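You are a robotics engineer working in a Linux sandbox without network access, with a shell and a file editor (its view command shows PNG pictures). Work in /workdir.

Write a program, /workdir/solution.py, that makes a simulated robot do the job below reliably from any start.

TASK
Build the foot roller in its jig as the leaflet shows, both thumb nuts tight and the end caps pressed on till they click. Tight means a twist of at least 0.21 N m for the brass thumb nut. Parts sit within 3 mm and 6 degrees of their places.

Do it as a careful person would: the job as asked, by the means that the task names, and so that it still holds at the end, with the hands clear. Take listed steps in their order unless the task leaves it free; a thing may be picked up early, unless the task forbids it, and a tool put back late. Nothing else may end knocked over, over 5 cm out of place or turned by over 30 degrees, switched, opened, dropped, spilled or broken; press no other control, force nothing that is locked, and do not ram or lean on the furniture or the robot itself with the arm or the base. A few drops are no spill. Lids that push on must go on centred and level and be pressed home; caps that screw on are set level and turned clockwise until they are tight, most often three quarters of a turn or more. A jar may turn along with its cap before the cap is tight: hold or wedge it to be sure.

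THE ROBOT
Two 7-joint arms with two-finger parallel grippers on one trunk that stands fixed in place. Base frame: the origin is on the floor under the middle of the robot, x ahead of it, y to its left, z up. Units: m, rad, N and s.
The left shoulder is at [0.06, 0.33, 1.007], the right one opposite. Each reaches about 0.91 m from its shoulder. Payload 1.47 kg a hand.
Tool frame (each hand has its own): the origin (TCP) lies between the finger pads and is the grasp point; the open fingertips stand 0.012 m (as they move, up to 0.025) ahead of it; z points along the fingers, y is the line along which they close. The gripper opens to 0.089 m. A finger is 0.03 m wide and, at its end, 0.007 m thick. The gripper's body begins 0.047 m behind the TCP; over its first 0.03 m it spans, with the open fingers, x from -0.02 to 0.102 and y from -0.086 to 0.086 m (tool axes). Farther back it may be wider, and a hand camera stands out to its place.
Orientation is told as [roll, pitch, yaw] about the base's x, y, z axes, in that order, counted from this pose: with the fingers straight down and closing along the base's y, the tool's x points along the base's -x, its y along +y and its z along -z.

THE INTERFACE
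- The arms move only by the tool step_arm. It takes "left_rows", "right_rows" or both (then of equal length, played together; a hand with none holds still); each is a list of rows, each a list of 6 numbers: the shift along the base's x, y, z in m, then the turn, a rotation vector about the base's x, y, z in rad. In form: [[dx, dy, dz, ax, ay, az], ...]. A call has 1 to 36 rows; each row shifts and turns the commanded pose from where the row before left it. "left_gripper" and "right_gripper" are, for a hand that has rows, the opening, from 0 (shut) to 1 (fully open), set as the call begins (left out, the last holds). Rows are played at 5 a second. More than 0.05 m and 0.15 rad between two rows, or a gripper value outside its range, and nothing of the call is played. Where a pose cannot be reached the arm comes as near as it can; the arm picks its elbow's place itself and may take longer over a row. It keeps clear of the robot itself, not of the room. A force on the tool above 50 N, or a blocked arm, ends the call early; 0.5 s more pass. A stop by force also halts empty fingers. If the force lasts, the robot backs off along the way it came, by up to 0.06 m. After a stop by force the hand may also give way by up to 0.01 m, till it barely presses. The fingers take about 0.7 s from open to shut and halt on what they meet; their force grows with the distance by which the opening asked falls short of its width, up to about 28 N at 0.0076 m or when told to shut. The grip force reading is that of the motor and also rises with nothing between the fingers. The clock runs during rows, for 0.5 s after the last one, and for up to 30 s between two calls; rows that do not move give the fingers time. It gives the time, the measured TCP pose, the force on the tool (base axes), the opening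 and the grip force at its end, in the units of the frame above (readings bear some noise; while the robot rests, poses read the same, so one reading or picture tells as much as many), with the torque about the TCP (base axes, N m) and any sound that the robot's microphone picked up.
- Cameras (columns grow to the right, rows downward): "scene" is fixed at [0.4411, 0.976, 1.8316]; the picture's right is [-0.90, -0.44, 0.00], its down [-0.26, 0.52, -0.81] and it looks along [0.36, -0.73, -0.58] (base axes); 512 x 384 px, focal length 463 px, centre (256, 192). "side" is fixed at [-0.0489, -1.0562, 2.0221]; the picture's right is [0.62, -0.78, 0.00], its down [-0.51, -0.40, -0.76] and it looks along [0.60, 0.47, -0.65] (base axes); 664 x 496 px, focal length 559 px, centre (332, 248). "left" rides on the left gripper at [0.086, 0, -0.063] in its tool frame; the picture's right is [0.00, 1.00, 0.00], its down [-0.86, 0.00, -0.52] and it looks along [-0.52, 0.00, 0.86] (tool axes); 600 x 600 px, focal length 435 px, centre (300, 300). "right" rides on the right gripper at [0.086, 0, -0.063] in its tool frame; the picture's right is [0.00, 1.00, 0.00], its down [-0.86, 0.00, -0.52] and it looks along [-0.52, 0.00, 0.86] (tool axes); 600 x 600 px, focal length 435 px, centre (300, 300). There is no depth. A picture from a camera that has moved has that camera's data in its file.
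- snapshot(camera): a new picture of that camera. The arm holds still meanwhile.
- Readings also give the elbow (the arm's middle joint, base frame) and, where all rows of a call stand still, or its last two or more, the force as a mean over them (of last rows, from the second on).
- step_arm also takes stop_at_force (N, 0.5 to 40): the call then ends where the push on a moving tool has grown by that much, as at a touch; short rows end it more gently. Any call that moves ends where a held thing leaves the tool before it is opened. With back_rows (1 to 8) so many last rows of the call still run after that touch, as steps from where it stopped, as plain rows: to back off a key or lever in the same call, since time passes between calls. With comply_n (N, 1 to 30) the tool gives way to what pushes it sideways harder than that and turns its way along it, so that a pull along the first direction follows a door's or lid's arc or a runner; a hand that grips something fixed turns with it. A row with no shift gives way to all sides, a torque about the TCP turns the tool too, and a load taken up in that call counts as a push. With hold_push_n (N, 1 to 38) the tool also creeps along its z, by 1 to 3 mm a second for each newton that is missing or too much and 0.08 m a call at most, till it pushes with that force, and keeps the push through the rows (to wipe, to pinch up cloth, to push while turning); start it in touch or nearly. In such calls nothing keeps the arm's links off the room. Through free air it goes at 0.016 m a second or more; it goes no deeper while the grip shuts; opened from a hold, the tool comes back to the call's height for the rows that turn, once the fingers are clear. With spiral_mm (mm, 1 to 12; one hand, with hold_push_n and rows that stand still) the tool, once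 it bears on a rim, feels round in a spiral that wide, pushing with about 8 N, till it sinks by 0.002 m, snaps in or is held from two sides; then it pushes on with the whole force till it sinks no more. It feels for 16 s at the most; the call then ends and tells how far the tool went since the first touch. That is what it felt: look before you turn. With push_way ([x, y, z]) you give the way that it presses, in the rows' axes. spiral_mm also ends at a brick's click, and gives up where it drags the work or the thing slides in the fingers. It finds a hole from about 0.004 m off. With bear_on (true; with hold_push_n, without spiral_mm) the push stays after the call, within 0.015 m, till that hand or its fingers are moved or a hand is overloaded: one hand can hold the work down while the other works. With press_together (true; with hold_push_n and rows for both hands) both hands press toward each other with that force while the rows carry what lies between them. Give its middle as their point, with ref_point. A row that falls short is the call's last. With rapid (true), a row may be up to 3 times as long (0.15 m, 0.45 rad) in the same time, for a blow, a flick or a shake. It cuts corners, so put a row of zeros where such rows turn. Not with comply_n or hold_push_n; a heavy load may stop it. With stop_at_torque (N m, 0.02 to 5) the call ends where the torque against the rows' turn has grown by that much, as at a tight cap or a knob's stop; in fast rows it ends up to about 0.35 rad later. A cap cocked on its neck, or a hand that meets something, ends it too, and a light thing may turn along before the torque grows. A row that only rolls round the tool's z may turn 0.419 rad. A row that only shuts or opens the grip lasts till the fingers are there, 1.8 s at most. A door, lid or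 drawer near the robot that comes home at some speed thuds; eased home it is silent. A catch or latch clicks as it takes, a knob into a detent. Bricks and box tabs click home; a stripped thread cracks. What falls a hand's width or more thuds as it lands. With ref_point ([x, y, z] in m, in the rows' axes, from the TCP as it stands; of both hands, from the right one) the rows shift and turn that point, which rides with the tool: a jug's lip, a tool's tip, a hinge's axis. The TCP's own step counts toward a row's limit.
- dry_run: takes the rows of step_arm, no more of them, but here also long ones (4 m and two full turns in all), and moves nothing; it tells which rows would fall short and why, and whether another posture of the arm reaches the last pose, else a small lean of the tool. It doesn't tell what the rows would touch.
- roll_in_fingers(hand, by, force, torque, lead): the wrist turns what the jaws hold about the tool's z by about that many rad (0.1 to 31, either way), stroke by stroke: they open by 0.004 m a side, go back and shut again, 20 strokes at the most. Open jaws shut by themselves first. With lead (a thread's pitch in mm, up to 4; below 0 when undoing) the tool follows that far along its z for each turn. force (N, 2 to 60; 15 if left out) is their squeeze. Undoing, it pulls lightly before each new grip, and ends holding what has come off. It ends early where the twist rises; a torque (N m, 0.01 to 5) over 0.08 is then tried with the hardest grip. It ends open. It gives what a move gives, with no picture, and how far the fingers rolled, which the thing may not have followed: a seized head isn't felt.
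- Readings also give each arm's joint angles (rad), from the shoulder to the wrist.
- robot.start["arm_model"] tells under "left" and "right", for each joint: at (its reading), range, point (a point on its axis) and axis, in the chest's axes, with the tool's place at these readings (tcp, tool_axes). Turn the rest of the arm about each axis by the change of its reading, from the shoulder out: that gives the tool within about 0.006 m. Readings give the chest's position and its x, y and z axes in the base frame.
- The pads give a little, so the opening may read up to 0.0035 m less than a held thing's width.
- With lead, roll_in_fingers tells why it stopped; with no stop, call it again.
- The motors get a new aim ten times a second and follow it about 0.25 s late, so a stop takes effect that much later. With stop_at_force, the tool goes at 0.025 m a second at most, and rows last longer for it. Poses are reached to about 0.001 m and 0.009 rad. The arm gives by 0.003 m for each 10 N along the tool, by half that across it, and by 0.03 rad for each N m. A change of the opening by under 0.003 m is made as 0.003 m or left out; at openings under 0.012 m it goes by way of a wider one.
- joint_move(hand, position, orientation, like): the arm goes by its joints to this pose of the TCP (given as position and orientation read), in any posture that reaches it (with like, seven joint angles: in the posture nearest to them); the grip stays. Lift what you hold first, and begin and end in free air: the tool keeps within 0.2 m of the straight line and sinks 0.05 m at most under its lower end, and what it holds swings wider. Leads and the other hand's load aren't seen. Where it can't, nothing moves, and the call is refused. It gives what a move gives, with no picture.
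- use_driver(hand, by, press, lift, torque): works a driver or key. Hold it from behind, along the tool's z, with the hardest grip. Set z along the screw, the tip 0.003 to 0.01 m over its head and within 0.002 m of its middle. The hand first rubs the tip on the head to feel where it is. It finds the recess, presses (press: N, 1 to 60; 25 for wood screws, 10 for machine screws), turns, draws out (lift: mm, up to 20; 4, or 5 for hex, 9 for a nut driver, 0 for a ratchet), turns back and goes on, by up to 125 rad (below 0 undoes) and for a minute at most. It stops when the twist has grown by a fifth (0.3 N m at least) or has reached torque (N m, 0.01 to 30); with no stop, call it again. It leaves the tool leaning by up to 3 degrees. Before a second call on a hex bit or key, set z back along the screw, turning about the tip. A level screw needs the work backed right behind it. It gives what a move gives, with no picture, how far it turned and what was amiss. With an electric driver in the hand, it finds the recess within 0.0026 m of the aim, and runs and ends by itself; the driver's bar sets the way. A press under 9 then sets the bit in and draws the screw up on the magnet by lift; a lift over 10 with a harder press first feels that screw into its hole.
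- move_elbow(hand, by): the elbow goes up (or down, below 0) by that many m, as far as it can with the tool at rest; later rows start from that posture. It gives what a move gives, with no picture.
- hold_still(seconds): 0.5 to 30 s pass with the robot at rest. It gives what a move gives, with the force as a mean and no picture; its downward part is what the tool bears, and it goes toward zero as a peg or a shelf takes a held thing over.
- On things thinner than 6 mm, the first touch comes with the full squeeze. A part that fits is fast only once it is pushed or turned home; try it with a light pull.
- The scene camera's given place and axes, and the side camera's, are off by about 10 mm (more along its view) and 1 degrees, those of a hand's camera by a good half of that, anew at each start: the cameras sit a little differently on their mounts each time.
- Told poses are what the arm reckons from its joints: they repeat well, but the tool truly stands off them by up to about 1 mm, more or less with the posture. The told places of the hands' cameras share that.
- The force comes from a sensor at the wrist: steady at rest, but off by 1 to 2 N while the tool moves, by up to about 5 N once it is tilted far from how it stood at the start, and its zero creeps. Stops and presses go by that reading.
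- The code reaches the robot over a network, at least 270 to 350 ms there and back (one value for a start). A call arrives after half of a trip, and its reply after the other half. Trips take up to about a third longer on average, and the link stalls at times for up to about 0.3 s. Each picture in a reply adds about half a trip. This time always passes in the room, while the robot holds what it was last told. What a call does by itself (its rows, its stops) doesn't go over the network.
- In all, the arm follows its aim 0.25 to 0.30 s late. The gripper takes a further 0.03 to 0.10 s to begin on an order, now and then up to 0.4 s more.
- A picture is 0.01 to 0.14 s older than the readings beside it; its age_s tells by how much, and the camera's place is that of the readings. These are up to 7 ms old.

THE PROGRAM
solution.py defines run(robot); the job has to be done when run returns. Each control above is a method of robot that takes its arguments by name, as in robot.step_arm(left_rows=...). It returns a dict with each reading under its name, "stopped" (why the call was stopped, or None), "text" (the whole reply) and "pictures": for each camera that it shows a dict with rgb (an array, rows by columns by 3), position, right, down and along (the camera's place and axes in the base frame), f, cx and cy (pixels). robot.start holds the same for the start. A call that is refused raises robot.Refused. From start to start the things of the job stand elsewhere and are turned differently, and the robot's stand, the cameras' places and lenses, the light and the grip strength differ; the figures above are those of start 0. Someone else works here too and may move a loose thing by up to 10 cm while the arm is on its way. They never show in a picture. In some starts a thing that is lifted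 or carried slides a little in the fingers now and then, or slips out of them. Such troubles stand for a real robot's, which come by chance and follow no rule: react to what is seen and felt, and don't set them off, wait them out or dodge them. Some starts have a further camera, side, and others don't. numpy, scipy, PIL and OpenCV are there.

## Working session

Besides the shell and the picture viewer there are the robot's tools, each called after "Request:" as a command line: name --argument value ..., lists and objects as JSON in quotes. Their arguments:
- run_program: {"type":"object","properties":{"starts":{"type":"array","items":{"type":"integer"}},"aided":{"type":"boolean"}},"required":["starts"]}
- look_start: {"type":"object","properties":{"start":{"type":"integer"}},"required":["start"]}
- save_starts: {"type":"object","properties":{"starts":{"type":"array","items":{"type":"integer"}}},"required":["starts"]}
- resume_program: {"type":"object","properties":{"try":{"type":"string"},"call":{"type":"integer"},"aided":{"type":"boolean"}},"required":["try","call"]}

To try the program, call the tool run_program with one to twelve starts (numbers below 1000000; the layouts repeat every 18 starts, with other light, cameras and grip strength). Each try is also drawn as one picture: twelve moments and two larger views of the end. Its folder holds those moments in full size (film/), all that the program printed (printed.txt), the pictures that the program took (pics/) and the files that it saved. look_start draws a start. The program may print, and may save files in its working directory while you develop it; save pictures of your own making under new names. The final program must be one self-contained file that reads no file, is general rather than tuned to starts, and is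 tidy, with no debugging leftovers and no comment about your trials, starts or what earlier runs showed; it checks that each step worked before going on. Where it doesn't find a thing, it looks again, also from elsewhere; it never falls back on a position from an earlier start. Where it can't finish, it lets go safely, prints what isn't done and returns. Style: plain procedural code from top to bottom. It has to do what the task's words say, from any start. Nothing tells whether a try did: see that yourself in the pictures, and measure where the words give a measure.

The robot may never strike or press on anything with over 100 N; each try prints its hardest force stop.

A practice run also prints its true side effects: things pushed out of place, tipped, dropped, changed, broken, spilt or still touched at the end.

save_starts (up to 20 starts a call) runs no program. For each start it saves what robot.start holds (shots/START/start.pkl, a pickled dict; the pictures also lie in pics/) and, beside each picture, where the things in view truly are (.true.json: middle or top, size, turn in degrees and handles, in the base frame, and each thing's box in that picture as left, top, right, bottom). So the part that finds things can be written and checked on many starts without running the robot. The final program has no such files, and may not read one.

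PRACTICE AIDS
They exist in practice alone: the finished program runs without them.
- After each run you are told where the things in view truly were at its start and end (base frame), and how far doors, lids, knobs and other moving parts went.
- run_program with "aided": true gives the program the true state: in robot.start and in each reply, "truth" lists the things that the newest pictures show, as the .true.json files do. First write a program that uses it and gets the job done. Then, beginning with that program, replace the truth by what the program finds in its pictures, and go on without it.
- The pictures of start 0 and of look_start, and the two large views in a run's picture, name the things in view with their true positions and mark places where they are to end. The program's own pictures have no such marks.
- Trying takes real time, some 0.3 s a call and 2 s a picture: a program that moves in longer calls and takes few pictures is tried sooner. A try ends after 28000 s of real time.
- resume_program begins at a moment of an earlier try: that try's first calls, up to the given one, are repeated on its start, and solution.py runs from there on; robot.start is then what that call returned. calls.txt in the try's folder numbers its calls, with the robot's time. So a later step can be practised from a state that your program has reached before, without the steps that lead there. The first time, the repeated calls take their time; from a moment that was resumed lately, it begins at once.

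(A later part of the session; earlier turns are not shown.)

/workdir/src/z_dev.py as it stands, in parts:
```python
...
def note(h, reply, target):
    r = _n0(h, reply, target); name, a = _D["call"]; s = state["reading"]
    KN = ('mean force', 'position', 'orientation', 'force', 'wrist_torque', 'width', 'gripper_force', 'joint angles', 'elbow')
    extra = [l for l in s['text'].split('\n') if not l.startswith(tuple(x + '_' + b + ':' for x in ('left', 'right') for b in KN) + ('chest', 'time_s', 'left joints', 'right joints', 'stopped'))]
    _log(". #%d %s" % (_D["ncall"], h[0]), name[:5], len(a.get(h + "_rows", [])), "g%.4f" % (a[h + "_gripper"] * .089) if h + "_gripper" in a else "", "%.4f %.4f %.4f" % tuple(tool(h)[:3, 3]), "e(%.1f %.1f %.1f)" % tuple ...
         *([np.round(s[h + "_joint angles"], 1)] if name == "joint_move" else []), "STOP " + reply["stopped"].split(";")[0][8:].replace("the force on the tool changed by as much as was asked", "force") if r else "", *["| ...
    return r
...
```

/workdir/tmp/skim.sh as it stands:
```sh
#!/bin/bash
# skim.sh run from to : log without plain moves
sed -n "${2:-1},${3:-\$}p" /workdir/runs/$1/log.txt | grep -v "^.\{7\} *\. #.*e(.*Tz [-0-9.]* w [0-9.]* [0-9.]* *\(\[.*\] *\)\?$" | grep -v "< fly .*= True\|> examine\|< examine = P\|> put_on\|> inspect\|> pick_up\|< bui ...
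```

```bash
cd /workdir && for s in 57 71 60 69 55; do echo "=== $s"; grep -n "||\|REFUSED\|!!\|= False\|bring = None\|search\|left the tool\|final_twist =" runs/016_start$s/log.txt | grep -v "heard: thud" | sed 's/|x [-0-9. ]*)/)/g; s/cpu [0-9.]*//; s/  */ /g' | cut -c1-190; done
```

```text
=== 57
356: 384.0 < bring = None
651: 691.2 !! REFUSED joint_move it found no way there; nothing moved
875:1044.0 < final_twist = 0.3113
1038:1331.2 < final_twist = 0.2811
1095:1388.9 . #681 r step_ 1 0.6810 -0.1279 0.9462 e(1.7 0.5 12.9) F [-4.2, -1.2, 15.5] Tz -0.04 w 0.0 19.4 || heard: snap
1152:1445.7 . #713 r step_ 1 0.6803 -0.1740 0.9461 e(1.1 0.2 11.0) F [-3.8, -0.9, 12.9] Tz -0.03 w 0.0 18.9 || heard: snap
=== 71
849:1010.6 < final_twist = 0.2971
1024:1308.7 < final_twist = 0.2905
1086:1370.1 . #677 r step_ 1 0.6802 -0.0261 0.9451 e(2.2 1.5 21.6) F [-4.4, -1.7, 22.6] Tz -0.07 w 0.0 21.6 || heard: snap
1151:1435.7 . #717 r step_ 1 0.6794 -0.0728 0.9448 e(3.8 0.8 25.2) F [-5.0, -1.4, 27.2] Tz -0.05 w 0.0 21.8 || heard: snap
=== 60
101: 108.1 . #56 l step_ 24 0.6272 -0.1614 0.8954 e(-10.2 -256.3 -76.4) F [-0.1, -0.1, 0.1] Tz 0.0 w 0.0 22.7 STOP in row 6 (left hand): the held thing left the tool
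102: 108.1 < carry left studded = False 
104: 108.1 < put_on = False
115: 121.6 < search studded 6 = True ['P(0.6106 -0.2305 0.768', 'P(0.5978 0.2668 0.7680', 'P(0.6300 -0.2695 0.768', 'P(0.6303 -0.3405 0.768', 'P(0.6735 0.3400 0.7680', 'P(0.6825 -0.4345 0.76
116: 121.6 < bring = None
181: 184.8 < bring = None
194: 199.5 < bring = None
460: 467.8 !! REFUSED joint_move it found no way there; nothing moved
486: 500.8 < feel_down = False
489: 502.3 !! REFUSED joint_move it found no way there; nothing moved
723: 753.4 < feel_down = False
838: 878.0 . #445 l step_ 25 0.5718 -0.0577 0.7984 e(-25.0 -176.4 -172.2) F [-0.1, 0.5, 0.0] Tz -0.02 w 0.0 23.1 STOP in row 9 (left hand): the held thing left the tool
839: 878.0 < carry left nut = False 
841: 878.0 < put_on = False
852: 895.4 < search nut 2 = True ['P(0.5790 -0.1195 0.758', 'P(0.5600 -0.2705 0.758'] TRUE [('bras', [0.577, -0.12, 0.749], 0), ('bras', [0.558, -0.27, 0.758], 0)]
853: 895.4 < bring = None
864: 903.7 < bring = None
1037:1203.8 < final_twist = 0.2871
1054:1215.5 < bring = None
1067:1232.2 < bring = None
1078:1244.1 < bring = None
1089:1255.9 < bring = None
1100:1267.8 < bring = None
1111:1279.9 < bring = None
1122:1291.9 < bring = None
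1133:1303.7 < bring = None
1319:1617.3 < final_twist = 0.307
1357:1652.3 < put_on = False
1364:1663.7 < bring = None
1397:1696.7 < put_on = False
1404:1708.1 < bring = None
1453:1768.9 < feel_down = False
1509:1837.6 . #920 r step_ 1 0.6788 0.0244 0.9458 e(2.7 2.1 23.8) F [-1.5, -1.9, 22.4] Tz 0.08 w 0.0 21.8 || heard: snap
1546:1869.0 < put_on = False
1553:1880.2 < bring = None
1619:1955.2 . #985 r step_ 1 0.6793 -0.0225 0.9459 e(2.6 0.7 20.1) F [-3.6, -2.0, 21.2] Tz 0.11 w 0.0 21.9 || heard: snap
=== 69
872:1033.3 < final_twist = 0.308
1049:1332.2 < final_twist = 0.3033
1110:1391.1 . #705 r step_ 1 0.7303 -0.0273 0.9452 e(2.1 1.3 19.9) F [-3.5, -1.2, 18.6] Tz -0.05 w 0.0 18.2 || heard: snap
1173:1451.3 . #743 r step_ 1 0.7305 -0.0730 0.9454 e(2.6 1.4 21.8) F [-5.5, -1.0, 22.7] Tz -0.03 w 0.0 18.0 || heard: snap
=== 55
2: 1.0 . #1 r step_ 1 g0.0890 0.4477 -0.4053 1.0725 e(0.0 -0.1 0.0) F [0.0, 0.0, 0.0] Tz 0.0 w 0.089 0.0 || head pan, tilt: [-0.232, 0.799]
3: 4.3 . #2 l joint 0 0.4198 0.5603 1.1000 e(-0.2 0.3 0.0) F [-0.2, -0.1, 0.0] Tz 0.03 w 0.089 0.1 [-1.4 -0.6 0.5 2.3 0.7 1.1 -1.1] || head pan, tilt: [-0.232, 0.799]
5: 9.2 . #3 r joint 0 0.5698 -0.5502 1.0798 e(-0.2 -0.2 -0.2) F [0.5, 0.1, -1.0] Tz -0.02 w 0.089 0.1 [-0.5 -0.1 0.1 2. 0.4 0.8 -0.7] || head pan, tilt: [-0.232, 0.799]
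7: 11.7 . #5 r joint 0 0.5697 -0.3495 1.0801 e(-0.3 0.5 0.1) F [0.4, -0.2, -1.1] Tz -0.01 w 0.089 0.1 [-0.7 -0.3 0.6 2.2 0.4 0.7 -0.3] || head pan, tilt: [-0.232, 0.799]
9: 14.7 . #7 r joint 0 0.5699 -0.1500 1.0798 e(-0.1 0.0 -0.2) F [0.5, -0.2, -1.2] Tz -0.02 w 0.089 0.1 [ 0.5 -0.2 -0.1 2.1 -0.3 0.7 0.6] || head pan, tilt: [-0.232, 0.799]
12: 16.8 . #9 l step_ 1 g0.0890 0.4198 0.5602 1.1001 e(-0.2 0.2 0.1) F [-0.1, 0.2, 0.1] Tz 0.01 w 0.089 0.1 || head pan, tilt: [-0.232, 0.799]
13: 20.0 . #10 r joint 0 0.4204 -0.5602 1.1006 e(0.4 -0.2 0.6) F [0.4, 0.1, -1.3] Tz -0.04 w 0.089 0.1 [-1.4 -0.6 0.5 2.3 0.8 1.1 -1.1] || head pan, tilt: [-0.232, 0.799]
15: 22.9 . #11 l joint 0 0.5701 0.3502 1.0801 e(0.1 0.2 0.1) F [-0.5, 0.3, 0.1] Tz 0.01 w 0.089 0.0 [-0.7 -0.3 0.6 2.2 0.3 0.7 -0.3] || head pan, tilt: [-0.232, 0.799]
17: 25.9 . #13 l joint 0 0.5693 0.1506 1.0800 e(-0.7 0.6 0.0) F [0.1, 0.0, -0.1] Tz 0.02 w 0.089 0.1 [ 0.5 -0.2 -0.1 2.1 -0.3 0.7 0.6] || head pan, tilt: [-0.232, 0.799]
19: 28.1 . #15 l joint 0 0.5700 -0.0196 1.0795 e(0.0 0.4 -0.5) F [-0.3, 0.4, 0.3] Tz 0.0 w 0.089 0.2 [ 0.9 0.2 -0.2 1.7 -0.4 0.9 0.9] || head pan, tilt: [-0.232, 0.799]
22: 33.7 . #17 l joint 0 0.4200 0.5599 1.0998 e(0.0 -0.1 -0.2) F [-0.1, 0.2, -0.1] Tz 0.01 w 0.089 0.0 [-1.4 -0.6 0.5 2.3 0.8 1.1 -1.1] || head pan, tilt: [-0.232, 0.799]
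24: 36.8 . #18 r joint 0 0.6395 -0.1942 0.9946 e(-0.3 0.4 -0.4) F [0.3, -0.1, -0.8] Tz -0.02 w 0.089 0.2 [ 0.1 0.1 0.2 2.1 -0.3 0.5 0.5] || head pan, tilt: [-0.232, 0.799]
32: 41.1 . #20 r joint 0 0.6048 0.0485 0.9948 e(-1.0 1.5 -0.2) F [-0.8, 0.2, -1.9] Tz -0.06 w 0.089 0.1 [ 0.3 0.3 0.3 1.8 -0.4 0.5 0.4] || head pan, tilt: [-0.232, 0.799]
34: 43.8 . #22 r joint 0 0.6931 -0.1325 0.9952 e(-0.2 0.3 0.2) F [-0.7, 0.1, -1.9] Tz -0.05 w 0.089 0.1 [ 0.5 0.3 -0.2 1.8 0.3 0.5 -0.4] || head pan, tilt: [-0.232, 0.799]
40: 46.5 . #24 r step_ 1 g0.0560 0.6927 -0.1323 0.9953 e(-0.1 -0.3 0.1) F [-0.9, 0.0, -1.8] Tz -0.05 w 0.056 0.1 || head pan, tilt: [-0.232, 0.799]
41: 49.0 . #25 r joint 0 0.7265 -0.0038 0.9928 e(-0.2 -1.2 -0.5) F [-0.6, -0.3, -1.9] Tz -0.02 w 0.056 0.1 [ 0.5 0.6 -0. 1.4 -0. 0.6 0.1] || head pan, tilt: [-0.232, 0.799]
42: 52.5 . #26 r step_ 8 0.7270 -0.0028 0.8369 e(0.3 -0.2 -0.4) F [-0.6, 0.0, -1.6] Tz -0.05 w 0.056 0.0 || head pan, tilt: [-0.232, 0.799]
45: 54.4 . #28 r step_ 2 0.7265 -0.0034 0.8354 e(0.6 -0.2 0.0) F [-0.9, 0.1, -1.7] Tz -0.05 w 0.056 0.0 || head pan, tilt: [-0.232, 0.799]
46: 57.9 . #29 r step_ 13 0.7259 -0.0034 0.7873 e(-0.0 -0.2 -0.1) F [-0.8, 0.0, -1.8] Tz -0.06 w 0.056 0.0 || head pan, tilt: [-0.232, 0.799]
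47: 59.8 . #30 r step_ 1 g0.0000 0.7259 -0.0035 0.7875 e(-0.0 -0.3 0.1) F [-0.9, 0.0, -1.8] Tz -0.06 w 0.0387 27.8 || head pan, tilt: [-0.232, 0.799]
53: 65.6 . #33 r step_ 19 0.6723 -0.1893 0.9725 e(-0.2 -0.4 0.7) F [-1.8, 0.2, -2.6] Tz -0.14 w 0.0387 27.5 || head pan, tilt: [-0.232, 0.799]
61: 68.3 . #35 r step_ 6 0.7300 -0.1321 0.9576 e(0.8 0.2 0.5) F [-1.7, 0.0, -2.5] Tz -0.11 w 0.0387 28.2 || head pan, tilt: [-0.232, 0.799]
62: 73.8 . #36 r step_ 23 0.7290 -0.1321 0.9137 e(-0.2 0.2 1.1) F [-1.7, 0.0, -2.3] Tz -0.12 w 0.0387 27.8 || head pan, tilt: [-0.232, 0.799]
64: 75.8 . #37 r step_ 5 0.7294 -0.1322 0.8931 e(0.2 0.1 0.3) F [-1.7, 0.0, -2.1] Tz -0.11 w 0.0387 27.6 || head pan, tilt: [-0.232, 0.799]
65: 77.1 . #38 r step_ 1 g0.0480 0.7295 -0.1323 0.8934 e(0.3 0.0 0.6) F [-1.7, 0.0, -1.9] Tz -0.11 w 0.048 0.0 || head pan, tilt: [-0.232, 0.799]
69: 79.2 . #39 r step_ 6 0.7294 -0.1319 0.9940 e(0.2 0.4 0.7) F [-1.7, -0.1, -2.2] Tz -0.1 w 0.048 0.0 || head pan, tilt: [-0.232, 0.799]
70: 82.6 . #40 r joint 0 0.5599 -0.1313 0.9949 e(-0.7 -0.1 -0.1) F [0.9, 0.3, -1.1] Tz -0.07 w 0.048 0.1 [ 0.1 -0.1 0.3 2.4 -1.1 0.3 1.3] || head pan, tilt: [-0.232, 0.799]
78: 85.5 . #42 r joint 0 0.6019 -0.2909 0.9951 e(0.6 -0.3 0.1) F [0.7, 0.0, -0.8] Tz -0.03 w 0.048 0.1 [ 0.1 -0.1 -0. 2.3 -0.2 0.4 0.4] || head pan, tilt: [-0.232, 0.799]
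80: 88.2 . #44 r joint 0 0.5788 -0.4897 0.9957 e(-0.0 -0.4 0.7) F [0.6, 0.2, -0.7] Tz -0.04 w 0.048 0.0 [-0.4 -0.1 0.1 2.3 0.3 0.4 -0.4] || head pan, tilt: [-0.232, 0.799]
86: 90.6 . #46 r step_ 1 g0.0560 0.5796 -0.4889 0.9957 e(0.2 0.1 0.7) F [0.7, 0.2, -0.7] Tz -0.05 w 0.056 0.1 || head pan, tilt: [-0.232, 0.799]
87: 93.0 . #47 r joint 0 0.6767 -0.3980 0.9936 e(0.0 0.5 0.3) F [1.6, 0.3, -0.4] Tz -0.09 w 0.056 0.1 [-0.6 0.2 0.5 2. -0.5 0.5 0.7] || head pan, tilt: [-0.232, 0.799]
88: 95.5 . #48 r step_ 8 0.6765 -0.3981 0.8370 e(-0.2 0.4 -0.3) F [1.5, 0.2, -0.2] Tz -0.08 w 0.056 0.2 || head pan, tilt: [-0.232, 0.799]
91: 97.4 . #50 r step_ 2 0.6755 -0.3984 0.8355 e(-0.3 -0.0 0.2) F [1.4, -0.1, 0.1] Tz -0.06 w 0.056 0.0 || head pan, tilt: [-0.232, 0.799]
92: 101.0 . #51 r step_ 13 0.6762 -0.3979 0.7880 e(0.4 0.5 0.7) F [1.4, 0.1, -0.1] Tz -0.07 w 0.056 0.1 || head pan, tilt: [-0.232, 0.799]
93: 103.0 . #52 r step_ 1 g0.0000 0.6761 -0.3987 0.7873 e(0.3 -0.3 0.0) F [1.2, 0.2, -0.1] Tz -0.08 w 0.0384 27.7 || head pan, tilt: [-0.232, 0.799]
99: 109.1 . #55 r step_ 20 0.6901 -0.2481 0.9713 e(0.6 0.1 -0.5) F [-2.3, 0.1, -2.7] Tz -0.18 w 0.0384 27.5 || head pan, tilt: [-0.232, 0.799]
107: 111.9 . #57 r step_ 6 0.7282 -0.1819 0.9482 e(0.5 0.2 -0.4) F [-2.6, -0.2, -2.9] Tz -0.22 w 0.0384 27.9 || head pan, tilt: [-0.232, 0.799]
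108: 117.4 . #58 r step_ 23 0.7282 -0.1815 0.9048 e(0.5 0.6 0.7) F [-2.9, -0.1, -2.0] Tz -0.2 w 0.0384 27.9 || head pan, tilt: [-0.232, 0.799]
110: 118.8 . #59 r step_ 2 0.7281 -0.1815 0.9043 e(0.4 0.6 8.2) F [-2.6, 0.5, -3.0] Tz -0.22 w 0.0384 27.4 STOP in row 2 (right hand): force || head pan, tilt: [-0.232, 0.799]
111: 120.2 . #60 r step_ 1 g0.0480 0.7284 -0.1820 0.9048 e(0.7 0.1 0.5) F [-2.7, -0.2, -2.5] Tz -0.22 w 0.0483 0.0 || head pan, tilt: [-0.232, 0.799]
115: 122.1 . #61 r step_ 5 0.7285 -0.1824 0.9935 e(0.8 -0.3 0.3) F [-2.6, 0.1, -2.6] Tz -0.22 w 0.0483 0.0 || head pan, tilt: [-0.232, 0.799]
116: 125.5 . #62 r joint 0 0.5605 -0.1771 0.9951 e(-0.0 0.2 0.1) F [0.6, 0.2, -1.3] Tz -0.06 w 0.0483 0.0 [ 0.5 -0.2 -0.2 2.4 -1.1 0.2 1.3] || head pan, tilt: [-0.232, 0.799]
124: 128.3 . #64 r joint 0 0.6142 -0.3521 0.9947 e(0.5 0.1 -0.3) F [1.0, 0.1, -0.4] Tz -0.05 w 0.0483 0.1 [ 0.1 -0. -0.1 2.2 -0.3 0.4 0.4] || head pan, tilt: [-0.232, 0.799]
126: 131.0 . #66 r joint 0 0.5692 -0.5477 0.9949 e(-0.5 -0.4 -0.1) F [0.9, 0.2, -0.5] Tz -0.05 w 0.0483 0.1 [-0.4 -0. -0. 2.2 0.2 0.4 -0.4] || head pan, tilt: [-0.232, 0.799]
132: 133.4 . #68 r step_ 1 g0.0560 0.5696 -0.5473 0.9950 e(-0.2 0.0 -0.1) F [1.0, 0.2, -0.4] Tz -0.05 w 0.0563 0.1 || head pan, tilt: [-0.232, 0.799]
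133: 135.5 . #69 r joint 0 0.6775 -0.4698 0.9928 e(0.4 -0.1 -0.1) F [1.1, 0.1, 0.0] Tz -0.05 w 0.0563 0.1 [-0.5 0.3 0.3 1.8 -0.3 0.7 0.4] || head pan, tilt: [-0.232, 0.799]
134: 138.0 . #70 r step_ 8 0.6769 -0.4696 0.8370 e(-0.2 0.1 0.0) F [1.1, 0.1, 0.1] Tz -0.05 w 0.0563 0.1 || head pan, tilt: [-0.232, 0.799]
137: 139.9 . #72 r step_ 2 0.6759 -0.4700 0.8346 e(-0.4 -0.3 -0.3) F [1.0, 0.2, 0.0] Tz -0.05 w 0.0563 0.1 || head pan, tilt: [-0.232, 0.799]
138: 143.5 . #73 r step_ 13 0.6765 -0.4698 0.7870 e(0.2 -0.1 0.1) F [1.2, 0.0, -0.1] Tz -0.04 w 0.0563 0.2 || head pan, tilt: [-0.232, 0.799]
139: 145.0 . #74 r step_ 1 g0.0000 0.6763 -0.4698 0.7872 e(0.0 -0.1 0.3) F [1.0, 0.2, 0.0] Tz -0.05 w 0.0381 28.2 || head pan, tilt: [-0.232, 0.799]
145: 151.1 . #77 r step_ 21 0.6893 -0.2952 0.9722 e(0.4 -0.0 0.8) F [-1.7, -0.2, -1.9] Tz -0.1 w 0.0381 28.1 || head pan, tilt: [-0.232, 0.799]
153: 153.9 . #79 r step_ 6 0.7293 -0.2252 0.9562 e(0.3 0.5 0.6) F [-1.7, 0.0, -1.8] Tz -0.1 w 0.0381 27.8 || head pan, tilt: [-0.232, 0.799]
154: 159.1 . #80 r step_ 23 0.7292 -0.2258 0.9199 e(0.2 -0.1 8.8) F [-1.8, -0.2, -1.9] Tz -0.09 w 0.0381 27.7 STOP in row 22 (right hand): force || head pan, tilt: [-0.232, 0.799]
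155: 160.7 . #81 r step_ 3 0.7303 -0.2257 0.9233 e(0.1 0.0 0.4) F [-1.6, 0.1, -1.9] Tz -0.1 w 0.0381 28.1 || head pan, tilt: [-0.232, 0.799]
156: 162.2 . #82 r step_ 6 0.7301 -0.2259 0.9212 e(-0.1 -0.2 10.1) F [-1.9, 0.0, -1.3] Tz -0.09 w 0.0381 27.8 STOP in row 3 (right hand): force || head pan, tilt: [-0.232, 0.799]
157: 163.7 . #83 r step_ 3 0.7304 -0.2249 0.9239 e(0.8 -0.2 -0.3) F [-1.7, -0.1, -2.0] Tz -0.1 w 0.0381 27.5 || head pan, tilt: [-0.232, 0.799]
158: 165.5 . #84 r step_ 7 0.7293 -0.2253 0.9208 e(-0.3 -0.6 9.7) F [-2.8, -0.8, -1.1] Tz -0.09 w 0.0381 27.9 STOP in row 5 (right hand): force || head pan, tilt: [-0.232, 0.799]
159: 167.0 . #85 r step_ 3 0.7284 -0.2246 0.9244 e(0.0 0.1 0.6) F [-1.7, 0.0, -1.7] Tz -0.1 w 0.0381 27.7 || head pan, tilt: [-0.232, 0.799]
160: 168.9 . #86 r step_ 7 0.7290 -0.2254 0.9199 e(0.6 -0.7 8.8) F [-1.9, -0.4, -1.9] Tz -0.11 w 0.0381 27.4 STOP in row 5 (right hand): force || head pan, tilt: [-0.232, 0.799]
161: 170.5 . #87 r step_ 3 0.7278 -0.2256 0.9235 e(0.0 0.1 0.6) F [-1.7, 0.0, -1.9] Tz -0.11 w 0.0381 28.3 || head pan, tilt: [-0.232, 0.799]
162: 172.6 . #88 r step_ 6 0.7282 -0.2260 0.9116 e(0.4 -0.3 0.5) F [-1.8, 0.2, -1.7] Tz -0.11 w 0.0381 27.8 || head pan, tilt: [-0.232, 0.799]
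164: 174.9 . #89 r step_ 7 0.7282 -0.2256 0.8829 e(0.4 0.1 -0.5) F [-1.7, 0.0, -1.8] Tz -0.1 w 0.0381 27.5 || head pan, tilt: [-0.232, 0.799]
165: 176.2 . #90 r step_ 1 g0.0480 0.7283 -0.2256 0.8834 e(0.5 0.1 -0.0) F [-1.8, 0.1, -1.4] Tz -0.11 w 0.0483 0.1 || head pan, tilt: [-0.232, 0.799]
169: 178.3 . #91 r step_ 6 0.7281 -0.2253 0.9930 e(0.3 0.4 0.0) F [-1.7, 0.0, -1.8] Tz -0.1 w 0.0483 0.1 || head pan, tilt: [-0.232, 0.799]
170: 181.6 . #92 r joint 0 0.5603 -0.2231 0.9953 e(-0.2 0.1 0.3) F [0.7, 0.1, -1.1] Tz -0.04 w 0.0483 0.0 [ 0.4 -0.2 -0.2 2.5 -1.1 0.2 1.2] || head pan, tilt: [-0.232, 0.799]
178: 185.2 . #94 r joint 0 0.5247 0.0425 0.9953 e(-0.3 -0.8 0.3) F [-0.9, 0.1, -1.8] Tz -0.08 w 0.0483 0.0 [ 0.7 0.1 -0. 2.1 -0.2 0.5 0.4] || head pan, tilt: [-0.232, 0.799]
180: 188.6 . #96 r joint 0 0.6220 -0.1304 0.9949 e(-0.2 1.0 -0.1) F [-1.2, 0.1, -1.6] Tz -0.08 w 0.0483 0.0 [ 0.4 0.1 -0.1 2.1 0.2 0.5 -0.4] || head pan, tilt: [-0.232, 0.799]
186: 191.2 . #98 r step_ 1 g0.0560 0.6218 -0.1303 0.9949 e(-0.1 0.8 -0.1) F [-1.2, 0.0, -1.6] Tz -0.08 w 0.0563 0.0 || head pan, tilt: [-0.232, 0.799]
187: 192.9 . #99 r joint 0 0.6505 -0.0016 0.9931 e(-0.8 1.7 -0.2) F [-1.7, 0.0, -1.8] Tz -0.11 w 0.0563 0.1 [ 0.6 0.4 -0.2 1.7 0.4 0.6 -0.6] || head pan, tilt: [-0.232, 0.799]
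188: 195.5 . #100 r step_ 8 0.6511 -0.0027 0.8372 e(-0.2 0.6 -0.1) F [-1.6, 0.0, -1.8] Tz -0.11 w 0.0563 0.0 || head pan, tilt: [-0.232, 0.799]
191: 197.3 . #102 r step_ 2 0.6507 -0.0033 0.8354 e(0.1 0.7 0.1) F [-1.6, 0.1, -1.9] Tz -0.11 w 0.0563 0.1 || head pan, tilt: [-0.232, 0.799]
192: 200.9 . #103 r step_ 13 0.6509 -0.0030 0.7877 e(0.3 1.0 0.4) F [-1.8, 0.0, -1.8] Tz -0.13 w 0.0563 0.0 || head pan, tilt: [-0.232, 0.799]
193: 202.8 . #104 r step_ 1 g0.0000 0.6509 -0.0030 0.7879 e(0.3 1.0 0.6) F [-2.0, 0.1, 0.6] Tz -0.13 w 0.0397 28.3 || head pan, tilt: [-0.232, 0.799]
199: 209.2 . #107 r step_ 22 0.6725 -0.2106 0.9717 e(-0.6 0.9 -0.1) F [2.3, 0.2, 1.0] Tz -0.15 w 0.0397 28.1 || head pan, tilt: [-0.232, 0.799]
207: 211.9 . #109 r step_ 6 0.7292 -0.2673 0.9560 e(-0.3 1.0 -0.4) F [2.4, 0.0, 0.9] Tz -0.15 w 0.0397 27.7 || head pan, tilt: [-0.232, 0.799]
208: 217.2 . #110 r step_ 23 0.7291 -0.2683 0.9206 e(-0.4 -0.0 8.7) F [2.0, 0.2, 0.8] Tz -0.16 w 0.0397 28.0 STOP in row 22 (right hand): force || head pan, tilt: [-0.232, 0.799]
209: 218.9 . #111 r step_ 3 0.7303 -0.2681 0.9238 e(-0.4 0.2 0.2) F [2.4, 0.2, 0.9] Tz -0.16 w 0.0397 27.5 || head pan, tilt: [-0.232, 0.799]
210: 220.5 . #112 r step_ 6 0.7296 -0.2684 0.9213 e(-1.1 -0.1 9.4) F [1.5, 0.1, 1.4] Tz -0.16 w 0.0397 28.2 STOP in row 4 (right hand): force || head pan, tilt: [-0.232, 0.799]
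< truncated lines 134-571 >
... the torque grew by the amount asked || head pan, ti
1008:1294.8 . #627 r step_ 1 g0.0360 0.7317 -0.2693 0.9331 e(0.1 -0.1 -0.1) F [0.1, 0.7, -1.5] Tz -0.06 w 0.0358 0.0 || head pan, tilt: [-0.232, 0.799]
1009:1296.8 . #628 r step_ 5 0.7308 -0.2694 0.9328 e(-0.4 -0.1 0.5) F [-1.4, 0.6, -2.1] Tz -0.12 w 0.0358 0.1 || head pan, tilt: [-0.232, 0.799]
1011:1298.0 . #629 r step_ 1 0.7306 -0.2693 0.9326 e(-0.6 -0.0 0.3) F [-1.3, 0.6, -2.1] Tz -0.12 w 0.0358 0.0 || head pan, tilt: [-0.232, 0.799]
1012:1299.1 . #630 r step_ 1 0.7306 -0.2693 0.9326 e(-0.6 -0.0 0.3) F [-1.4, 0.6, -2.1] Tz -0.12 w 0.0358 0.0 || head pan, tilt: [-0.232, 0.799]
1013:1300.2 . #631 r step_ 1 0.7306 -0.2693 0.9326 e(-0.6 -0.0 0.3) F [-1.3, 0.6, -2.1] Tz -0.11 w 0.0358 0.0 || head pan, tilt: [-0.232, 0.799]
1014:1301.3 . #632 r step_ 1 0.7306 -0.2693 0.9326 e(-0.6 -0.0 0.3) F [-1.5, 0.5, -2.1] Tz -0.12 w 0.0358 0.0 || head pan, tilt: [-0.232, 0.799]
1015:1302.5 . #633 r step_ 1 0.7306 -0.2693 0.9326 e(-0.6 -0.0 0.3) F [-1.5, 0.7, -2.1] Tz -0.13 w 0.0358 0.1 || head pan, tilt: [-0.232, 0.799]
1016:1303.6 . #634 r step_ 1 0.7306 -0.2693 0.9326 e(-0.6 -0.0 0.3) F [-1.5, 0.7, -2.2] Tz -0.13 w 0.0358 0.1 || head pan, tilt: [-0.232, 0.799]
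1017:1304.7 . #635 r step_ 1 0.7306 -0.2693 0.9326 e(-0.6 -0.0 0.3) F [-1.5, 0.7, -2.1] Tz -0.13 w 0.0358 0.0 || head pan, tilt: [-0.232, 0.799]
1018:1305.8 . #636 r step_ 1 0.7306 -0.2693 0.9326 e(-0.6 -0.0 0.3) F [-1.5, 0.6, -2.1] Tz -0.13 w 0.0358 0.1 || head pan, tilt: [-0.232, 0.799]
1019:1307.2 . #637 r step_ 1 g0.0000 0.7305 -0.2692 0.9326 e(-0.7 0.1 0.3) F [-2.0, 0.7, -1.7] Tz 0.05 w 0.0262 27.8 || head pan, tilt: [-0.232, 0.799]
1020:1308.3 . #638 r step_ 1 0.7305 -0.2691 0.9326 e(-0.6 0.2 0.3) F [-0.4, 0.7, -2.0] Tz 0.2 w 0.0269 27.7 || head pan, tilt: [-0.232, 0.799]
1021:1309.4 . #639 r step_ 1 0.7306 -0.2689 0.9326 e(-0.5 0.4 0.3) F [0.1, 0.4, -1.8] Tz 0.23 w 0.0269 27.5 || head pan, tilt: [-0.232, 0.799]
1022:1310.5 . #640 r step_ 1 0.7309 -0.2686 0.9326 e(-0.2 0.7 0.3) F [0.4, 0.4, -1.7] Tz 0.21 w 0.0269 27.6 || head pan, tilt: [-0.232, 0.799]
1023:1311.8 . #641 r step_ 1 g0.0360 0.7307 -0.2691 0.9320 e(-0.4 0.2 -0.3) F [-1.3, 0.6, -2.0] Tz -0.11 w 0.0358 0.0 || head pan, tilt: [-0.232, 0.799]
1024:1311.8 < final_twist = 0.3377
1031:1313.7 . #642 r step_ 4 0.7308 -0.2687 0.9935 e(-0.3 0.6 0.2) F [-1.2, 0.7, -2.1] Tz -0.13 w 0.0358 0.1 || head pan, tilt: [-0.232, 0.799]
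1032:1316.6 . #643 r joint 0 0.5596 -0.3983 0.9948 e(-0.4 0.5 -0.2) F [1.8, 0.7, -0.1] Tz -0.11 w 0.0358 0.1 [ 0.4 -0.2 -0.5 2.4 -0.5 0.5 0.6] || head pan, tilt: [-0.232, 0.799]
1034:1320.2 . #645 r joint 0 0.4941 -0.5874 0.9956 e(0.1 0.2 0.6) F [1.8, 0.7, -0.2] Tz -0.1 w 0.0358 0.1 [-1.1 -0.2 0.6 2.4 0.5 0.5 -0.6] || head pan, tilt: [-0.232, 0.799]
1040:1323.1 . #647 r step_ 1 g0.0340 0.4926 -0.5872 0.9939 e(0.0 0.3 -0.4) F [1.7, 0.7, -0.2] Tz -0.11 w 0.0333 0.0 || head pan, tilt: [-0.232, 0.799]
1041:1326.0 . #648 r joint 0 0.6090 -0.5223 0.9937 e(-0.0 0.3 0.4) F [1.4, 0.7, -0.5] Tz -0.09 w 0.0333 0.0 [-0.6 0. 0.2 2.1 0.1 0.4 -0.1] || head pan, tilt: [-0.232, 0.799]
1042:1328.5 . #649 r step_ 8 0.6084 -0.5234 0.8307 e(-0.6 -0.8 -0.1) F [1.4, 0.7, -0.2] Tz -0.1 w 0.0333 0.1 || head pan, tilt: [-0.232, 0.799]
1045:1330.4 . #651 r step_ 2 0.6082 -0.5227 0.8282 e(-0.9 -0.3 -0.5) F [1.4, 0.7, -0.1] Tz -0.09 w 0.0333 0.1 || head pan, tilt: [-0.232, 0.799]
1046:1333.9 . #652 r step_ 13 0.6086 -0.5233 0.7811 e(-0.5 -0.9 0.4) F [1.7, 0.7, -0.3] Tz -0.1 w 0.0333 0.1 || head pan, tilt: [-0.232, 0.799]
1047:1335.2 . #653 r step_ 1 g0.0000 0.6085 -0.5231 0.7813 e(-0.6 -0.7 0.6) F [1.6, 0.6, 0.0] Tz -0.09 w 0.0179 27.8 || head pan, tilt: [-0.232, 0.799]
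1053:1342.6 . #656 r step_ 27 0.6501 -0.1987 0.9718 e(-1.3 -0.4 0.0) F [0.0, 0.8, -1.5] Tz -0.08 w 0.0179 27.5 || head pan, tilt: [-0.232, 0.799]
1061:1345.5 . #658 r step_ 6 0.7266 -0.1783 0.9497 e(-0.7 -0.2 -0.4) F [-0.2, 1.0, -1.4] Tz -0.09 w 0.0179 27.8 || head pan, tilt: [-0.232, 0.799]
1062:1349.3 . #659 r step_ 16 0.7268 -0.1783 0.9345 e(-0.5 -0.2 7.9) F [0.4, 1.1, -0.8] Tz -0.08 w 0.0179 27.9 STOP in row 15 (right hand): force || head pan, tilt: [-0.232, 0.799]
1064:1350.6 . #660 r step_ 1 g0.0260 0.7268 -0.1783 0.9344 e(-0.5 -0.2 -0.1) F [-0.1, 1.0, -1.4] Tz -0.09 w 0.0259 0.1 || head pan, tilt: [-0.232, 0.799]
1068:1352.3 . #661 r step_ 4 0.7264 -0.1787 0.9935 e(-0.9 -0.6 0.2) F [-0.2, 0.9, -1.4] Tz -0.08 w 0.0259 0.0 || head pan, tilt: [-0.232, 0.799]
1069:1353.7 . #662 r step_ 1 g0.0000 0.7264 -0.1786 0.9934 e(-0.9 -0.5 0.1) F [-0.1, 0.8, -1.4] Tz -0.09 w 0.0 21.8 || head pan, tilt: [-0.232, 0.799]
1070:1355.3 . #663 r joint 0 0.7282 -0.1778 0.9927 e(-0.5 -0.0 -0.6) F [0.2, 1.0, -1.4] Tz -0.08 w 0.0 21.6 [ 0.5 0.4 -0.4 1.7 0.3 0.5 -0.2] || head pan, tilt: [-0.232, 0.799]
1071:1357.0 . #664 r step_ 3 0.7280 -0.1781 0.9562 e(-0.7 -0.3 0.1) F [0.0, 0.8, -1.1] Tz -0.07 w 0.0 21.8 || head pan, tilt: [-0.232, 0.799]
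1073:1359.8 . #665 r step_ 14 0.7285 -0.1780 0.9480 e(-0.2 -0.2 11.9) F [0.1, 0.8, -0.3] Tz -0.08 w 0.0 21.6 STOP in row 10 (right hand): force || head pan, tilt: [-0.232, 0.799]
1074:1361.0 . #666 r step_ 1 0.7287 -0.1780 0.9479 e(-0.0 -0.2 1.7) F [-0.2, 0.7, 1.4] Tz -0.07 w 0.0 21.8 || head pan, tilt: [-0.232, 0.799]
1075:1362.1 . #667 r step_ 1 0.7286 -0.1779 0.9478 e(-0.1 -0.1 3.4) F [0.0, 0.7, 3.2] Tz -0.08 w 0.0 22.3 || head pan, tilt: [-0.232, 0.799]
1076:1363.2 . #668 r step_ 1 0.7290 -0.1778 0.9478 e(0.3 -0.0 5.2) F [-1.7, 0.6, 4.7] Tz -0.07 w 0.0 22.0 || head pan, tilt: [-0.232, 0.799]
1077:1364.3 . #669 r step_ 1 0.7288 -0.1779 0.9477 e(0.3 -0.1 6.9) F [-0.9, 1.0, 6.2] Tz -0.08 w 0.0 21.3 || head pan, tilt: [-0.232, 0.799]
1078:1365.5 . #670 r step_ 1 0.7289 -0.1779 0.9477 e(0.5 -0.1 8.7) F [-1.7, 0.2, 7.9] Tz -0.09 w 0.0 22.1 || head pan, tilt: [-0.232, 0.799]
1079:1366.6 . #671 r step_ 1 0.7289 -0.1779 0.9476 e(0.6 -0.1 10.4) F [-2.2, 0.5, 10.1] Tz -0.09 w 0.0 22.3 || head pan, tilt: [-0.232, 0.799]
1080:1367.8 . #672 r step_ 1 0.7289 -0.1780 0.9475 e(0.9 -0.1 12.1) F [-3.4, 0.5, 11.8] Tz -0.08 w 0.0 22.1 || head pan, tilt: [-0.232, 0.799]
1081:1368.9 . #673 r step_ 1 0.7288 -0.1780 0.9475 e(1.1 -0.1 13.9) F [-1.8, 0.5, 13.5] Tz -0.08 w 0.0 22.0 || head pan, tilt: [-0.232, 0.799]
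1082:1370.0 . #674 r step_ 1 0.7288 -0.1779 0.9473 e(1.3 0.0 15.5) F [-1.7, 0.6, 14.8] Tz -0.08 w 0.0 22.0 || head pan, tilt: [-0.232, 0.799]
1083:1371.1 . #675 r step_ 1 0.7289 -0.1779 0.9472 e(1.5 0.0 17.2) F [-4.2, 0.2, 17.7] Tz -0.09 w 0.0 22.0 || head pan, tilt: [-0.232, 0.799]
1084:1372.2 . #676 r step_ 1 0.7291 -0.1779 0.9472 e(2.2 0.1 19.0) F [-4.5, 0.1, 18.7] Tz -0.09 w 0.0 21.8 || head pan, tilt: [-0.232, 0.799]
1085:1373.4 . #677 r step_ 1 0.7289 -0.1779 0.9472 e(2.4 0.2 20.8) F [-4.6, -0.3, 20.6] Tz -0.07 w 0.0 21.7 || head pan, tilt: [-0.232, 0.799]
1086:1374.5 . #678 r step_ 1 0.7290 -0.1779 0.9470 e(3.0 0.3 22.4) F [-4.8, -0.3, 22.3] Tz -0.08 w 0.0 21.9 || head pan, tilt: [-0.232, 0.799]
1087:1375.6 . #679 r step_ 1 0.7283 -0.1780 0.9460 e(2.8 0.3 23.2) F [-3.1, 0.5, 22.6] Tz -0.08 w 0.0 22.2 || head pan, tilt: [-0.232, 0.799] || heard: snap
1088:1377.9 . #680 r step_ 3 0.7289 -0.1779 0.9557 e(0.2 -0.1 -0.4) F [0.0, 1.1, -1.3] Tz -0.09 w 0.0 21.9 || head pan, tilt: [-0.232, 0.799]
1095:1379.6 . #681 r step_ 3 0.7288 -0.1778 0.9934 e(0.1 -0.0 0.1) F [0.1, 0.9, -1.3] Tz -0.09 w 0.0 22.7 || head pan, tilt: [-0.232, 0.799]
1096:1382.2 . #682 r joint 0 0.5759 -0.4813 0.9948 e(1.2 1.2 -0.2) F [1.8, 1.0, 0.3] Tz -0.14 w 0.0 22.4 [ 0. -0.1 -0.3 2.3 -0.3 0.4 0.5] || head pan, tilt: [-0.232, 0.799]
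1098:1385.9 . #684 r joint 0 0.4829 -0.6598 0.9948 e(-0.3 0.5 -0.2) F [2.1, 0.9, 0.2] Tz -0.15 w 0.0 22.2 [-1. -0.1 0.4 2.3 0.3 0.4 -0.5] || head pan, tilt: [-0.232, 0.799]
1104:1388.6 . #686 r step_ 1 g0.0340 0.4834 -0.6606 0.9956 e(-0.3 -0.4 0.0) F [2.1, 0.8, 0.3] Tz -0.14 w 0.0339 0.0 || head pan, tilt: [-0.232, 0.799]
1105:1390.6 . #687 r joint 0 0.6061 -0.6111 0.9931 e(0.1 0.1 -0.1) F [1.9, 0.8, 0.0] Tz -0.12 w 0.0339 0.1 [-0.4 0.1 -0.1 2. 0.1 0.4 -0.1] || head pan, tilt: [-0.232, 0.799]
1106:1393.2 . #688 r step_ 8 0.6056 -0.6114 0.8307 e(-0.4 -0.2 0.0) F [1.8, 0.9, 0.1] Tz -0.14 w 0.0339 0.1 || head pan, tilt: [-0.232, 0.799]
1109:1395.1 . #690 r step_ 2 0.6055 -0.6109 0.8295 e(-0.3 0.5 0.8) F [1.9, 0.7, 0.2] Tz -0.13 w 0.0339 0.2 || head pan, tilt: [-0.232, 0.799]
1110:1398.6 . #691 r step_ 13 0.6058 -0.6113 0.7812 e(0.0 0.1 0.5) F [1.9, 0.9, 0.0] Tz -0.14 w 0.0339 0.2 || head pan, tilt: [-0.232, 0.799]
1111:1400.1 . #692 r step_ 1 g0.0000 0.6055 -0.6113 0.7811 e(-0.3 0.1 0.4) F [2.0, 0.7, 0.0] Tz -0.13 w 0.0 22.4 || head pan, tilt: [-0.232, 0.799]
1112:1401.4 . #693 r step_ 1 g0.0340 0.6055 -0.6113 0.7811 e(-0.3 0.1 0.4) F [2.0, 0.8, 0.0] Tz -0.13 w 0.0339 0.0 || head pan, tilt: [-0.232, 0.799]
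1114:1401.4 < bring = None
1118:1404.5 . #694 r step_ 10 0.6053 -0.6115 0.9935 e(-0.5 -0.1 0.2) F [1.9, 0.9, 0.2] Tz -0.14 w 0.0339 0.1 || head pan, tilt: [-0.232, 0.799]
1119:1406.3 . #695 r joint 0 0.5740 -0.4829 0.9954 e(-0.1 -0.7 0.4) F [2.1, 0.2, -0.1] Tz -0.11 w 0.0339 0.1 [-0.1 -0.1 -0.2 2.3 -0.3 0.4 0.4] || head pan, tilt: [-0.232, 0.799]
1121:1409.1 . #697 r joint 0 0.4826 -0.6609 0.9947 e(-0.0 -0.8 -0.3) F [1.7, 0.6, 0.0] Tz -0.12 w 0.0339 0.0 [-1. -0.1 0.3 2.3 0.3 0.4 -0.5] || head pan, tilt: [-0.232, 0.799]
1124:1409.1 < bring = None
1128:1412.2 . #699 r joint 0 0.6238 -0.4665 0.9949 e(0.3 0.4 -0.1) F [1.6, 0.7, -0.2] Tz -0.1 w 0.0339 0.1 [-0.2 0. 0. 2.1 -0.2 0.4 0.4] || head pan, tilt: [-0.232, 0.799]
1130:1415.7 . #701 r joint 0 0.5434 -0.6500 0.9947 e(-0.1 0.2 -0.3) F [2.0, 0.7, -0.1] Tz -0.12 w 0.0339 0.1 [-0.5 0. -0.1 2.1 0.2 0.4 -0.4] || head pan, tilt: [-0.232, 0.799]
1136:1418.7 . #703 r step_ 1 g0.0340 0.5439 -0.6495 0.9945 e(-0.1 -0.0 -0.2) F [1.9, 0.6, 0.0] Tz -0.11 w 0.0339 0.1 || head pan, tilt: [-0.232, 0.799]
1137:1420.6 . #704 r joint 0 0.6637 -0.5938 0.9934 e(0.1 -0.0 0.1) F [1.8, 0.6, 0.0] Tz -0.11 w 0.0339 0.1 [-0.8 0.3 0.5 1.8 -0.4 0.5 0.3] || head pan, tilt: [-0.232, 0.799]
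1138:1423.1 . #705 r step_ 8 0.6636 -0.5937 0.8306 e(0.0 0.1 -0.1) F [1.9, 0.8, 0.2] Tz -0.14 w 0.0339 0.0 || head pan, tilt: [-0.232, 0.799]
1141:1425.0 . #707 r step_ 2 0.6634 -0.5937 0.8290 e(-0.1 0.4 0.2) F [2.0, 0.7, 0.0] Tz -0.13 w 0.0339 0.0 || head pan, tilt: [-0.232, 0.799]
1142:1428.6 . #708 r step_ 13 0.6636 -0.5936 0.7812 e(0.1 0.5 0.4) F [1.9, 0.8, 0.0] Tz -0.14 w 0.0339 0.0 || head pan, tilt: [-0.232, 0.799]
1143:1430.1 . #709 r step_ 1 g0.0000 0.6633 -0.5938 0.7810 e(-0.2 0.3 0.2) F [2.0, 0.6, 0.0] Tz -0.13 w 0.0179 27.5 || head pan, tilt: [-0.232, 0.799]
1149:1437.4 . #712 r step_ 27 0.6508 -0.2450 0.9718 e(0.6 -0.2 -0.0) F [-0.1, 0.4, -1.6] Tz -0.06 w 0.0179 28.1 || head pan, tilt: [-0.232, 0.799]
1157:1440.1 . #714 r step_ 6 0.7287 -0.2244 0.9486 e(0.9 -0.3 -0.5) F [-0.3, 0.7, -1.7] Tz -0.08 w 0.0179 28.1 || head pan, tilt: [-0.232, 0.799]
1158:1442.8 . #715 r step_ 16 0.7283 -0.2239 0.9393 e(0.5 0.2 13.7) F [-1.0, 0.5, -1.9] Tz -0.06 w 0.0179 27.6 STOP in row 9 (right hand): force || head pan, tilt: [-0.232, 0.799]
1159:1444.3 . #716 r step_ 3 0.7299 -0.2241 0.9428 e(0.9 0.0 0.5) F [-0.2, 0.7, -1.6] Tz -0.08 w 0.0179 27.7 || head pan, tilt: [-0.232, 0.799]
1160:1446.2 . #717 r step_ 12 0.7303 -0.2239 0.9414 e(1.3 0.2 15.8) F [-0.2, 0.7, -1.1] Tz -0.07 w 0.0179 28.0 STOP in row 5 (right hand): force || head pan, tilt: [-0.232, 0.799]
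1161:1447.7 . #718 r step_ 3 0.7294 -0.2237 0.9443 e(1.0 -0.6 -0.1) F [0.0, 0.7, -1.7] Tz -0.08 w 0.0179 27.6 || head pan, tilt: [-0.232, 0.799]
1162:1449.4 . #719 r step_ 13 0.7290 -0.2234 0.9408 e(0.6 -0.3 15.2) F [-0.3, 0.7, -1.4] Tz -0.07 w 0.0179 27.7 STOP in row 4 (right hand): force || head pan, tilt: [-0.232, 0.799]
1163:1451.0 . #720 r step_ 3 0.7283 -0.2231 0.9441 e(1.1 -0.0 0.3) F [0.1, 0.6, -1.8] Tz -0.07 w 0.0179 27.9 || head pan, tilt: [-0.232, 0.799]
1164:1453.1 . #721 r step_ 13 0.7278 -0.2237 0.9396 e(0.6 -0.6 14.0) F [-0.1, 0.8, -1.6] Tz -0.07 w 0.0179 27.7 STOP in row 6 (right hand): force || head pan, tilt: [-0.232, 0.799]
1165:1454.7 . #722 r step_ 3 0.7278 -0.2246 0.9427 e(1.2 -0.5 0.1) F [0.0, 0.7, -1.8] Tz -0.07 w 0.0179 27.9 || head pan, tilt: [-0.232, 0.799]
1166:1457.7 . #723 r step_ 12 0.7280 -0.2241 0.9340 e(1.4 0.0 8.4) F [0.0, 0.6, -0.8] Tz -0.05 w 0.0179 28.2 STOP in row 10 (right hand): force || head pan, tilt: [-0.232, 0.799]
1168:1459.0 . #724 r step_ 1 g0.0260 0.7278 -0.2242 0.9336 e(1.2 -0.1 -0.4) F [0.0, 0.5, -1.4] Tz -0.06 w 0.0259 0.0 || head pan, tilt: [-0.232, 0.799]
1172:1460.8 . #725 r step_ 4 0.7277 -0.2248 0.9929 e(1.1 -0.7 -0.3) F [-0.2, 0.8, -1.7] Tz -0.08 w 0.0259 0.1 || head pan, tilt: [-0.232, 0.799]
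1173:1462.3 . #726 r step_ 1 g0.0000 0.7277 -0.2247 0.9926 e(1.1 -0.6 -0.6) F [-0.1, 0.7, -1.6] Tz -0.08 w 0.0 22.8 || head pan, tilt: [-0.232, 0.799]
1174:1464.8 . #727 r joint 0 0.7289 -0.2227 0.9939 e(-0.1 0.9 0.7) F [0.2, 0.6, -1.4] Tz -0.06 w 0.0 22.5 [ 0.5 0.4 -0.4 1.7 0.3 0.5 -0.2] || head pan, tilt: [-0.232, 0.799]
1175:1466.3 . #728 r step_ 3 0.7291 -0.2238 0.9556 e(0.1 -0.2 -0.2) F [0.2, 0.6, -1.3] Tz -0.07 w 0.0 22.5 || head pan, tilt: [-0.232, 0.799]
1177:1469.0 . #729 r step_ 14 0.7294 -0.2236 0.9477 e(0.4 0.0 11.9) F [0.1, 0.7, -0.6] Tz -0.07 w 0.0 21.9 STOP in row 9 (right hand): force || head pan, tilt: [-0.232, 0.799]
1178:1470.1 . #730 r step_ 1 0.7296 -0.2236 0.9476 e(0.6 0.0 1.7) F [-0.1, 0.9, 1.5] Tz -0.09 w 0.0 21.9 || head pan, tilt: [-0.232, 0.799]
1179:1471.2 . #731 r step_ 1 0.7296 -0.2235 0.9475 e(0.6 0.1 3.4) F [-0.6, 0.7, 3.5] Tz -0.08 w 0.0 21.9 || head pan, tilt: [-0.232, 0.799]
1180:1472.3 . #732 r step_ 1 0.7295 -0.2235 0.9474 e(0.6 0.1 5.1) F [-0.1, 0.6, 4.5] Tz -0.07 w 0.0 22.1 || head pan, tilt: [-0.232, 0.799]
1181:1473.5 . #733 r step_ 1 0.7295 -0.2235 0.9474 e(0.7 0.1 6.9) F [-0.7, 0.5, 6.6] Tz -0.07 w 0.0 22.3 || head pan, tilt: [-0.232, 0.799]
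1182:1474.6 . #734 r step_ 1 0.7296 -0.2234 0.9473 e(0.8 0.2 8.6) F [-3.0, 0.2, 9.6] Tz -0.08 w 0.0 22.4 || head pan, tilt: [-0.232, 0.799]
1183:1475.8 . #735 r step_ 1 0.7295 -0.2236 0.9472 e(1.1 0.1 10.3) F [-1.5, 1.4, 9.9] Tz -0.08 w 0.0 22.2 || head pan, tilt: [-0.232, 0.799]
1184:1476.9 . #736 r step_ 1 0.7297 -0.2234 0.9469 e(1.4 0.2 11.8) F [-2.7, 0.4, 11.8] Tz -0.07 w 0.0 21.3 || head pan, tilt: [-0.232, 0.799]
1185:1478.0 . #737 r step_ 1 0.7298 -0.2236 0.9462 e(1.8 -0.0 12.9) F [-3.8, 0.4, 13.1] Tz -0.07 w 0.0 21.9 || head pan, tilt: [-0.232, 0.799] || heard: snap
1186:1479.5 . #738 r step_ 3 0.7286 -0.2234 0.9554 e(-0.4 0.2 -0.4) F [0.3, 0.8, -1.4] Tz -0.07 w 0.0 23.2 || head pan, tilt: [-0.232, 0.799]
1189:1481.0 . #739 r step_ 3 0.7290 -0.2238 0.9934 e(0.0 -0.2 0.2) F [0.2, 0.7, -1.3] Tz -0.09 w 0.0 22.9 || head pan, tilt: [-0.232, 0.799]
1190:1484.3 . #740 r joint 0 0.4199 -0.5597 1.0999 e(-0.1 0.3 -0.1) F [0.9, 0.7, -1.0] Tz -0.07 w 0.0 22.8 [-1.4 -0.6 0.5 2.3 0.8 1.1 -1.2] || head pan, tilt: [-0.232, 0.799]
```

```bash
cd /workdir && sed -i 's/ || head pan, tilt: \[[-0-9., ]*\]//' runs/016_*/log.txt && sed -i "s/+ ('chest', 'time_s',/+ ('chest', 'head pan', 'time_s',/" src/z_dev.py
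n=$(grep -n "> tighten" runs/016_start65/log.txt | tail -1 | cut -d: -f1); sed -n "$n,\$p" runs/016_start65/log.txt | grep -v "step_ 1  " | sed 's/  */ /g' | cut -c1-150 | awk 'NR<8 || /STOP|final/' | head -50
```

```text
 730.4 > tighten right 0
 732.0 . #389 r step_ 4 0.6779 -0.1309 0.9936 e(-0.1 0.4 0.3) F [0.1, -2.5, -0.5] Tz 0.26 w 0.0361 0.0 
 734.3 . #390 r joint 0 0.6807 -0.1306 0.9936 e(0.0 0.6 0.3) F [0.2, -1.7, -0.2] Tz 0.12 w 0.0361 0.1 [-0.1 0.4 0.3 1.7 0.4 0.8 -1.1] 
 735.7 . #391 r step_ 3 0.6805 -0.1310 0.9608 e(-0.2 0.2 -0.5) F [0.0, -1.3, -0.6] Tz 0.1 w 0.0361 0.1 
 735.7 < fly right P(0.6807 -0.1311 0.9613|z 0.24 0.46 -0.85|x 0.39 0.76 0.52) = True cpu 0.0
 738.7 . #392 r step_ 11 0.6806 -0.1310 0.9315 e(-0.1 0.2 0.2) F [0.3, -1.7, -0.1] Tz 0.13 w 0.0361 0.1 
 740.1 . #393 r step_ 1 g0.0000 0.6802 -0.1310 0.9317 e(-0.5 0.2 0.4) F [-1.4, -1.7, -0.1] Tz 0.14 w 0.0277 27.4 
 768.8 . #406 r step_ 11 0.6804 -0.1309 0.9317 e(-0.1 -0.4 0.4) F [0.1, -2.4, -1.0] Tz 0.29 w 0.0277 28.5 STOP in row 8 (right hand): the torque grew 
 772.5 > final_twist right [ 0.6809 -0.1307 0.9024]
 827.0 < final_twist = 0.2167
 833.4 . #464 r step_ 11 0.6805 -0.1308 0.9316 e(0.0 -0.3 0.3) F [-0.7, -0.7, -0.9] Tz 0.3 w 0.0274 27.7 STOP in row 6 (right hand): the torque grew b
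 836.6 > final_twist right [ 0.6809 -0.1307 0.9024]
 891.2 < final_twist = 0.236
 906.8 . #526 r step_ 11 0.6802 -0.1305 0.9320 e(-0.3 0.0 0.7) F [-0.2, -0.6, -0.9] Tz 0.28 w 0.027 27.8 STOP in row 10 (right hand): the torque grew 
 910.6 > final_twist right [ 0.6809 -0.1307 0.9024]
 965.1 < final_twist = 0.2329
 981.1 . #588 r step_ 11 0.6806 -0.1311 0.9317 e(0.1 -0.6 0.4) F [-0.2, -0.8, -0.5] Tz 0.28 w 0.027 27.8 STOP in row 7 (right hand): the torque grew b
 984.3 > final_twist right [ 0.6809 -0.1307 0.9024]
1038.7 < final_twist = 0.2318
1054.0 . #650 r step_ 11 0.6801 -0.1311 0.9314 e(-0.4 -0.6 0.1) F [-0.2, -1.7, -0.3] Tz 0.26 w 0.0277 28.0 STOP in row 7 (right hand): the torque grew
1058.2 > final_twist right [ 0.6809 -0.1307 0.9024]
1101.4 < final_twist = 0.2826
```

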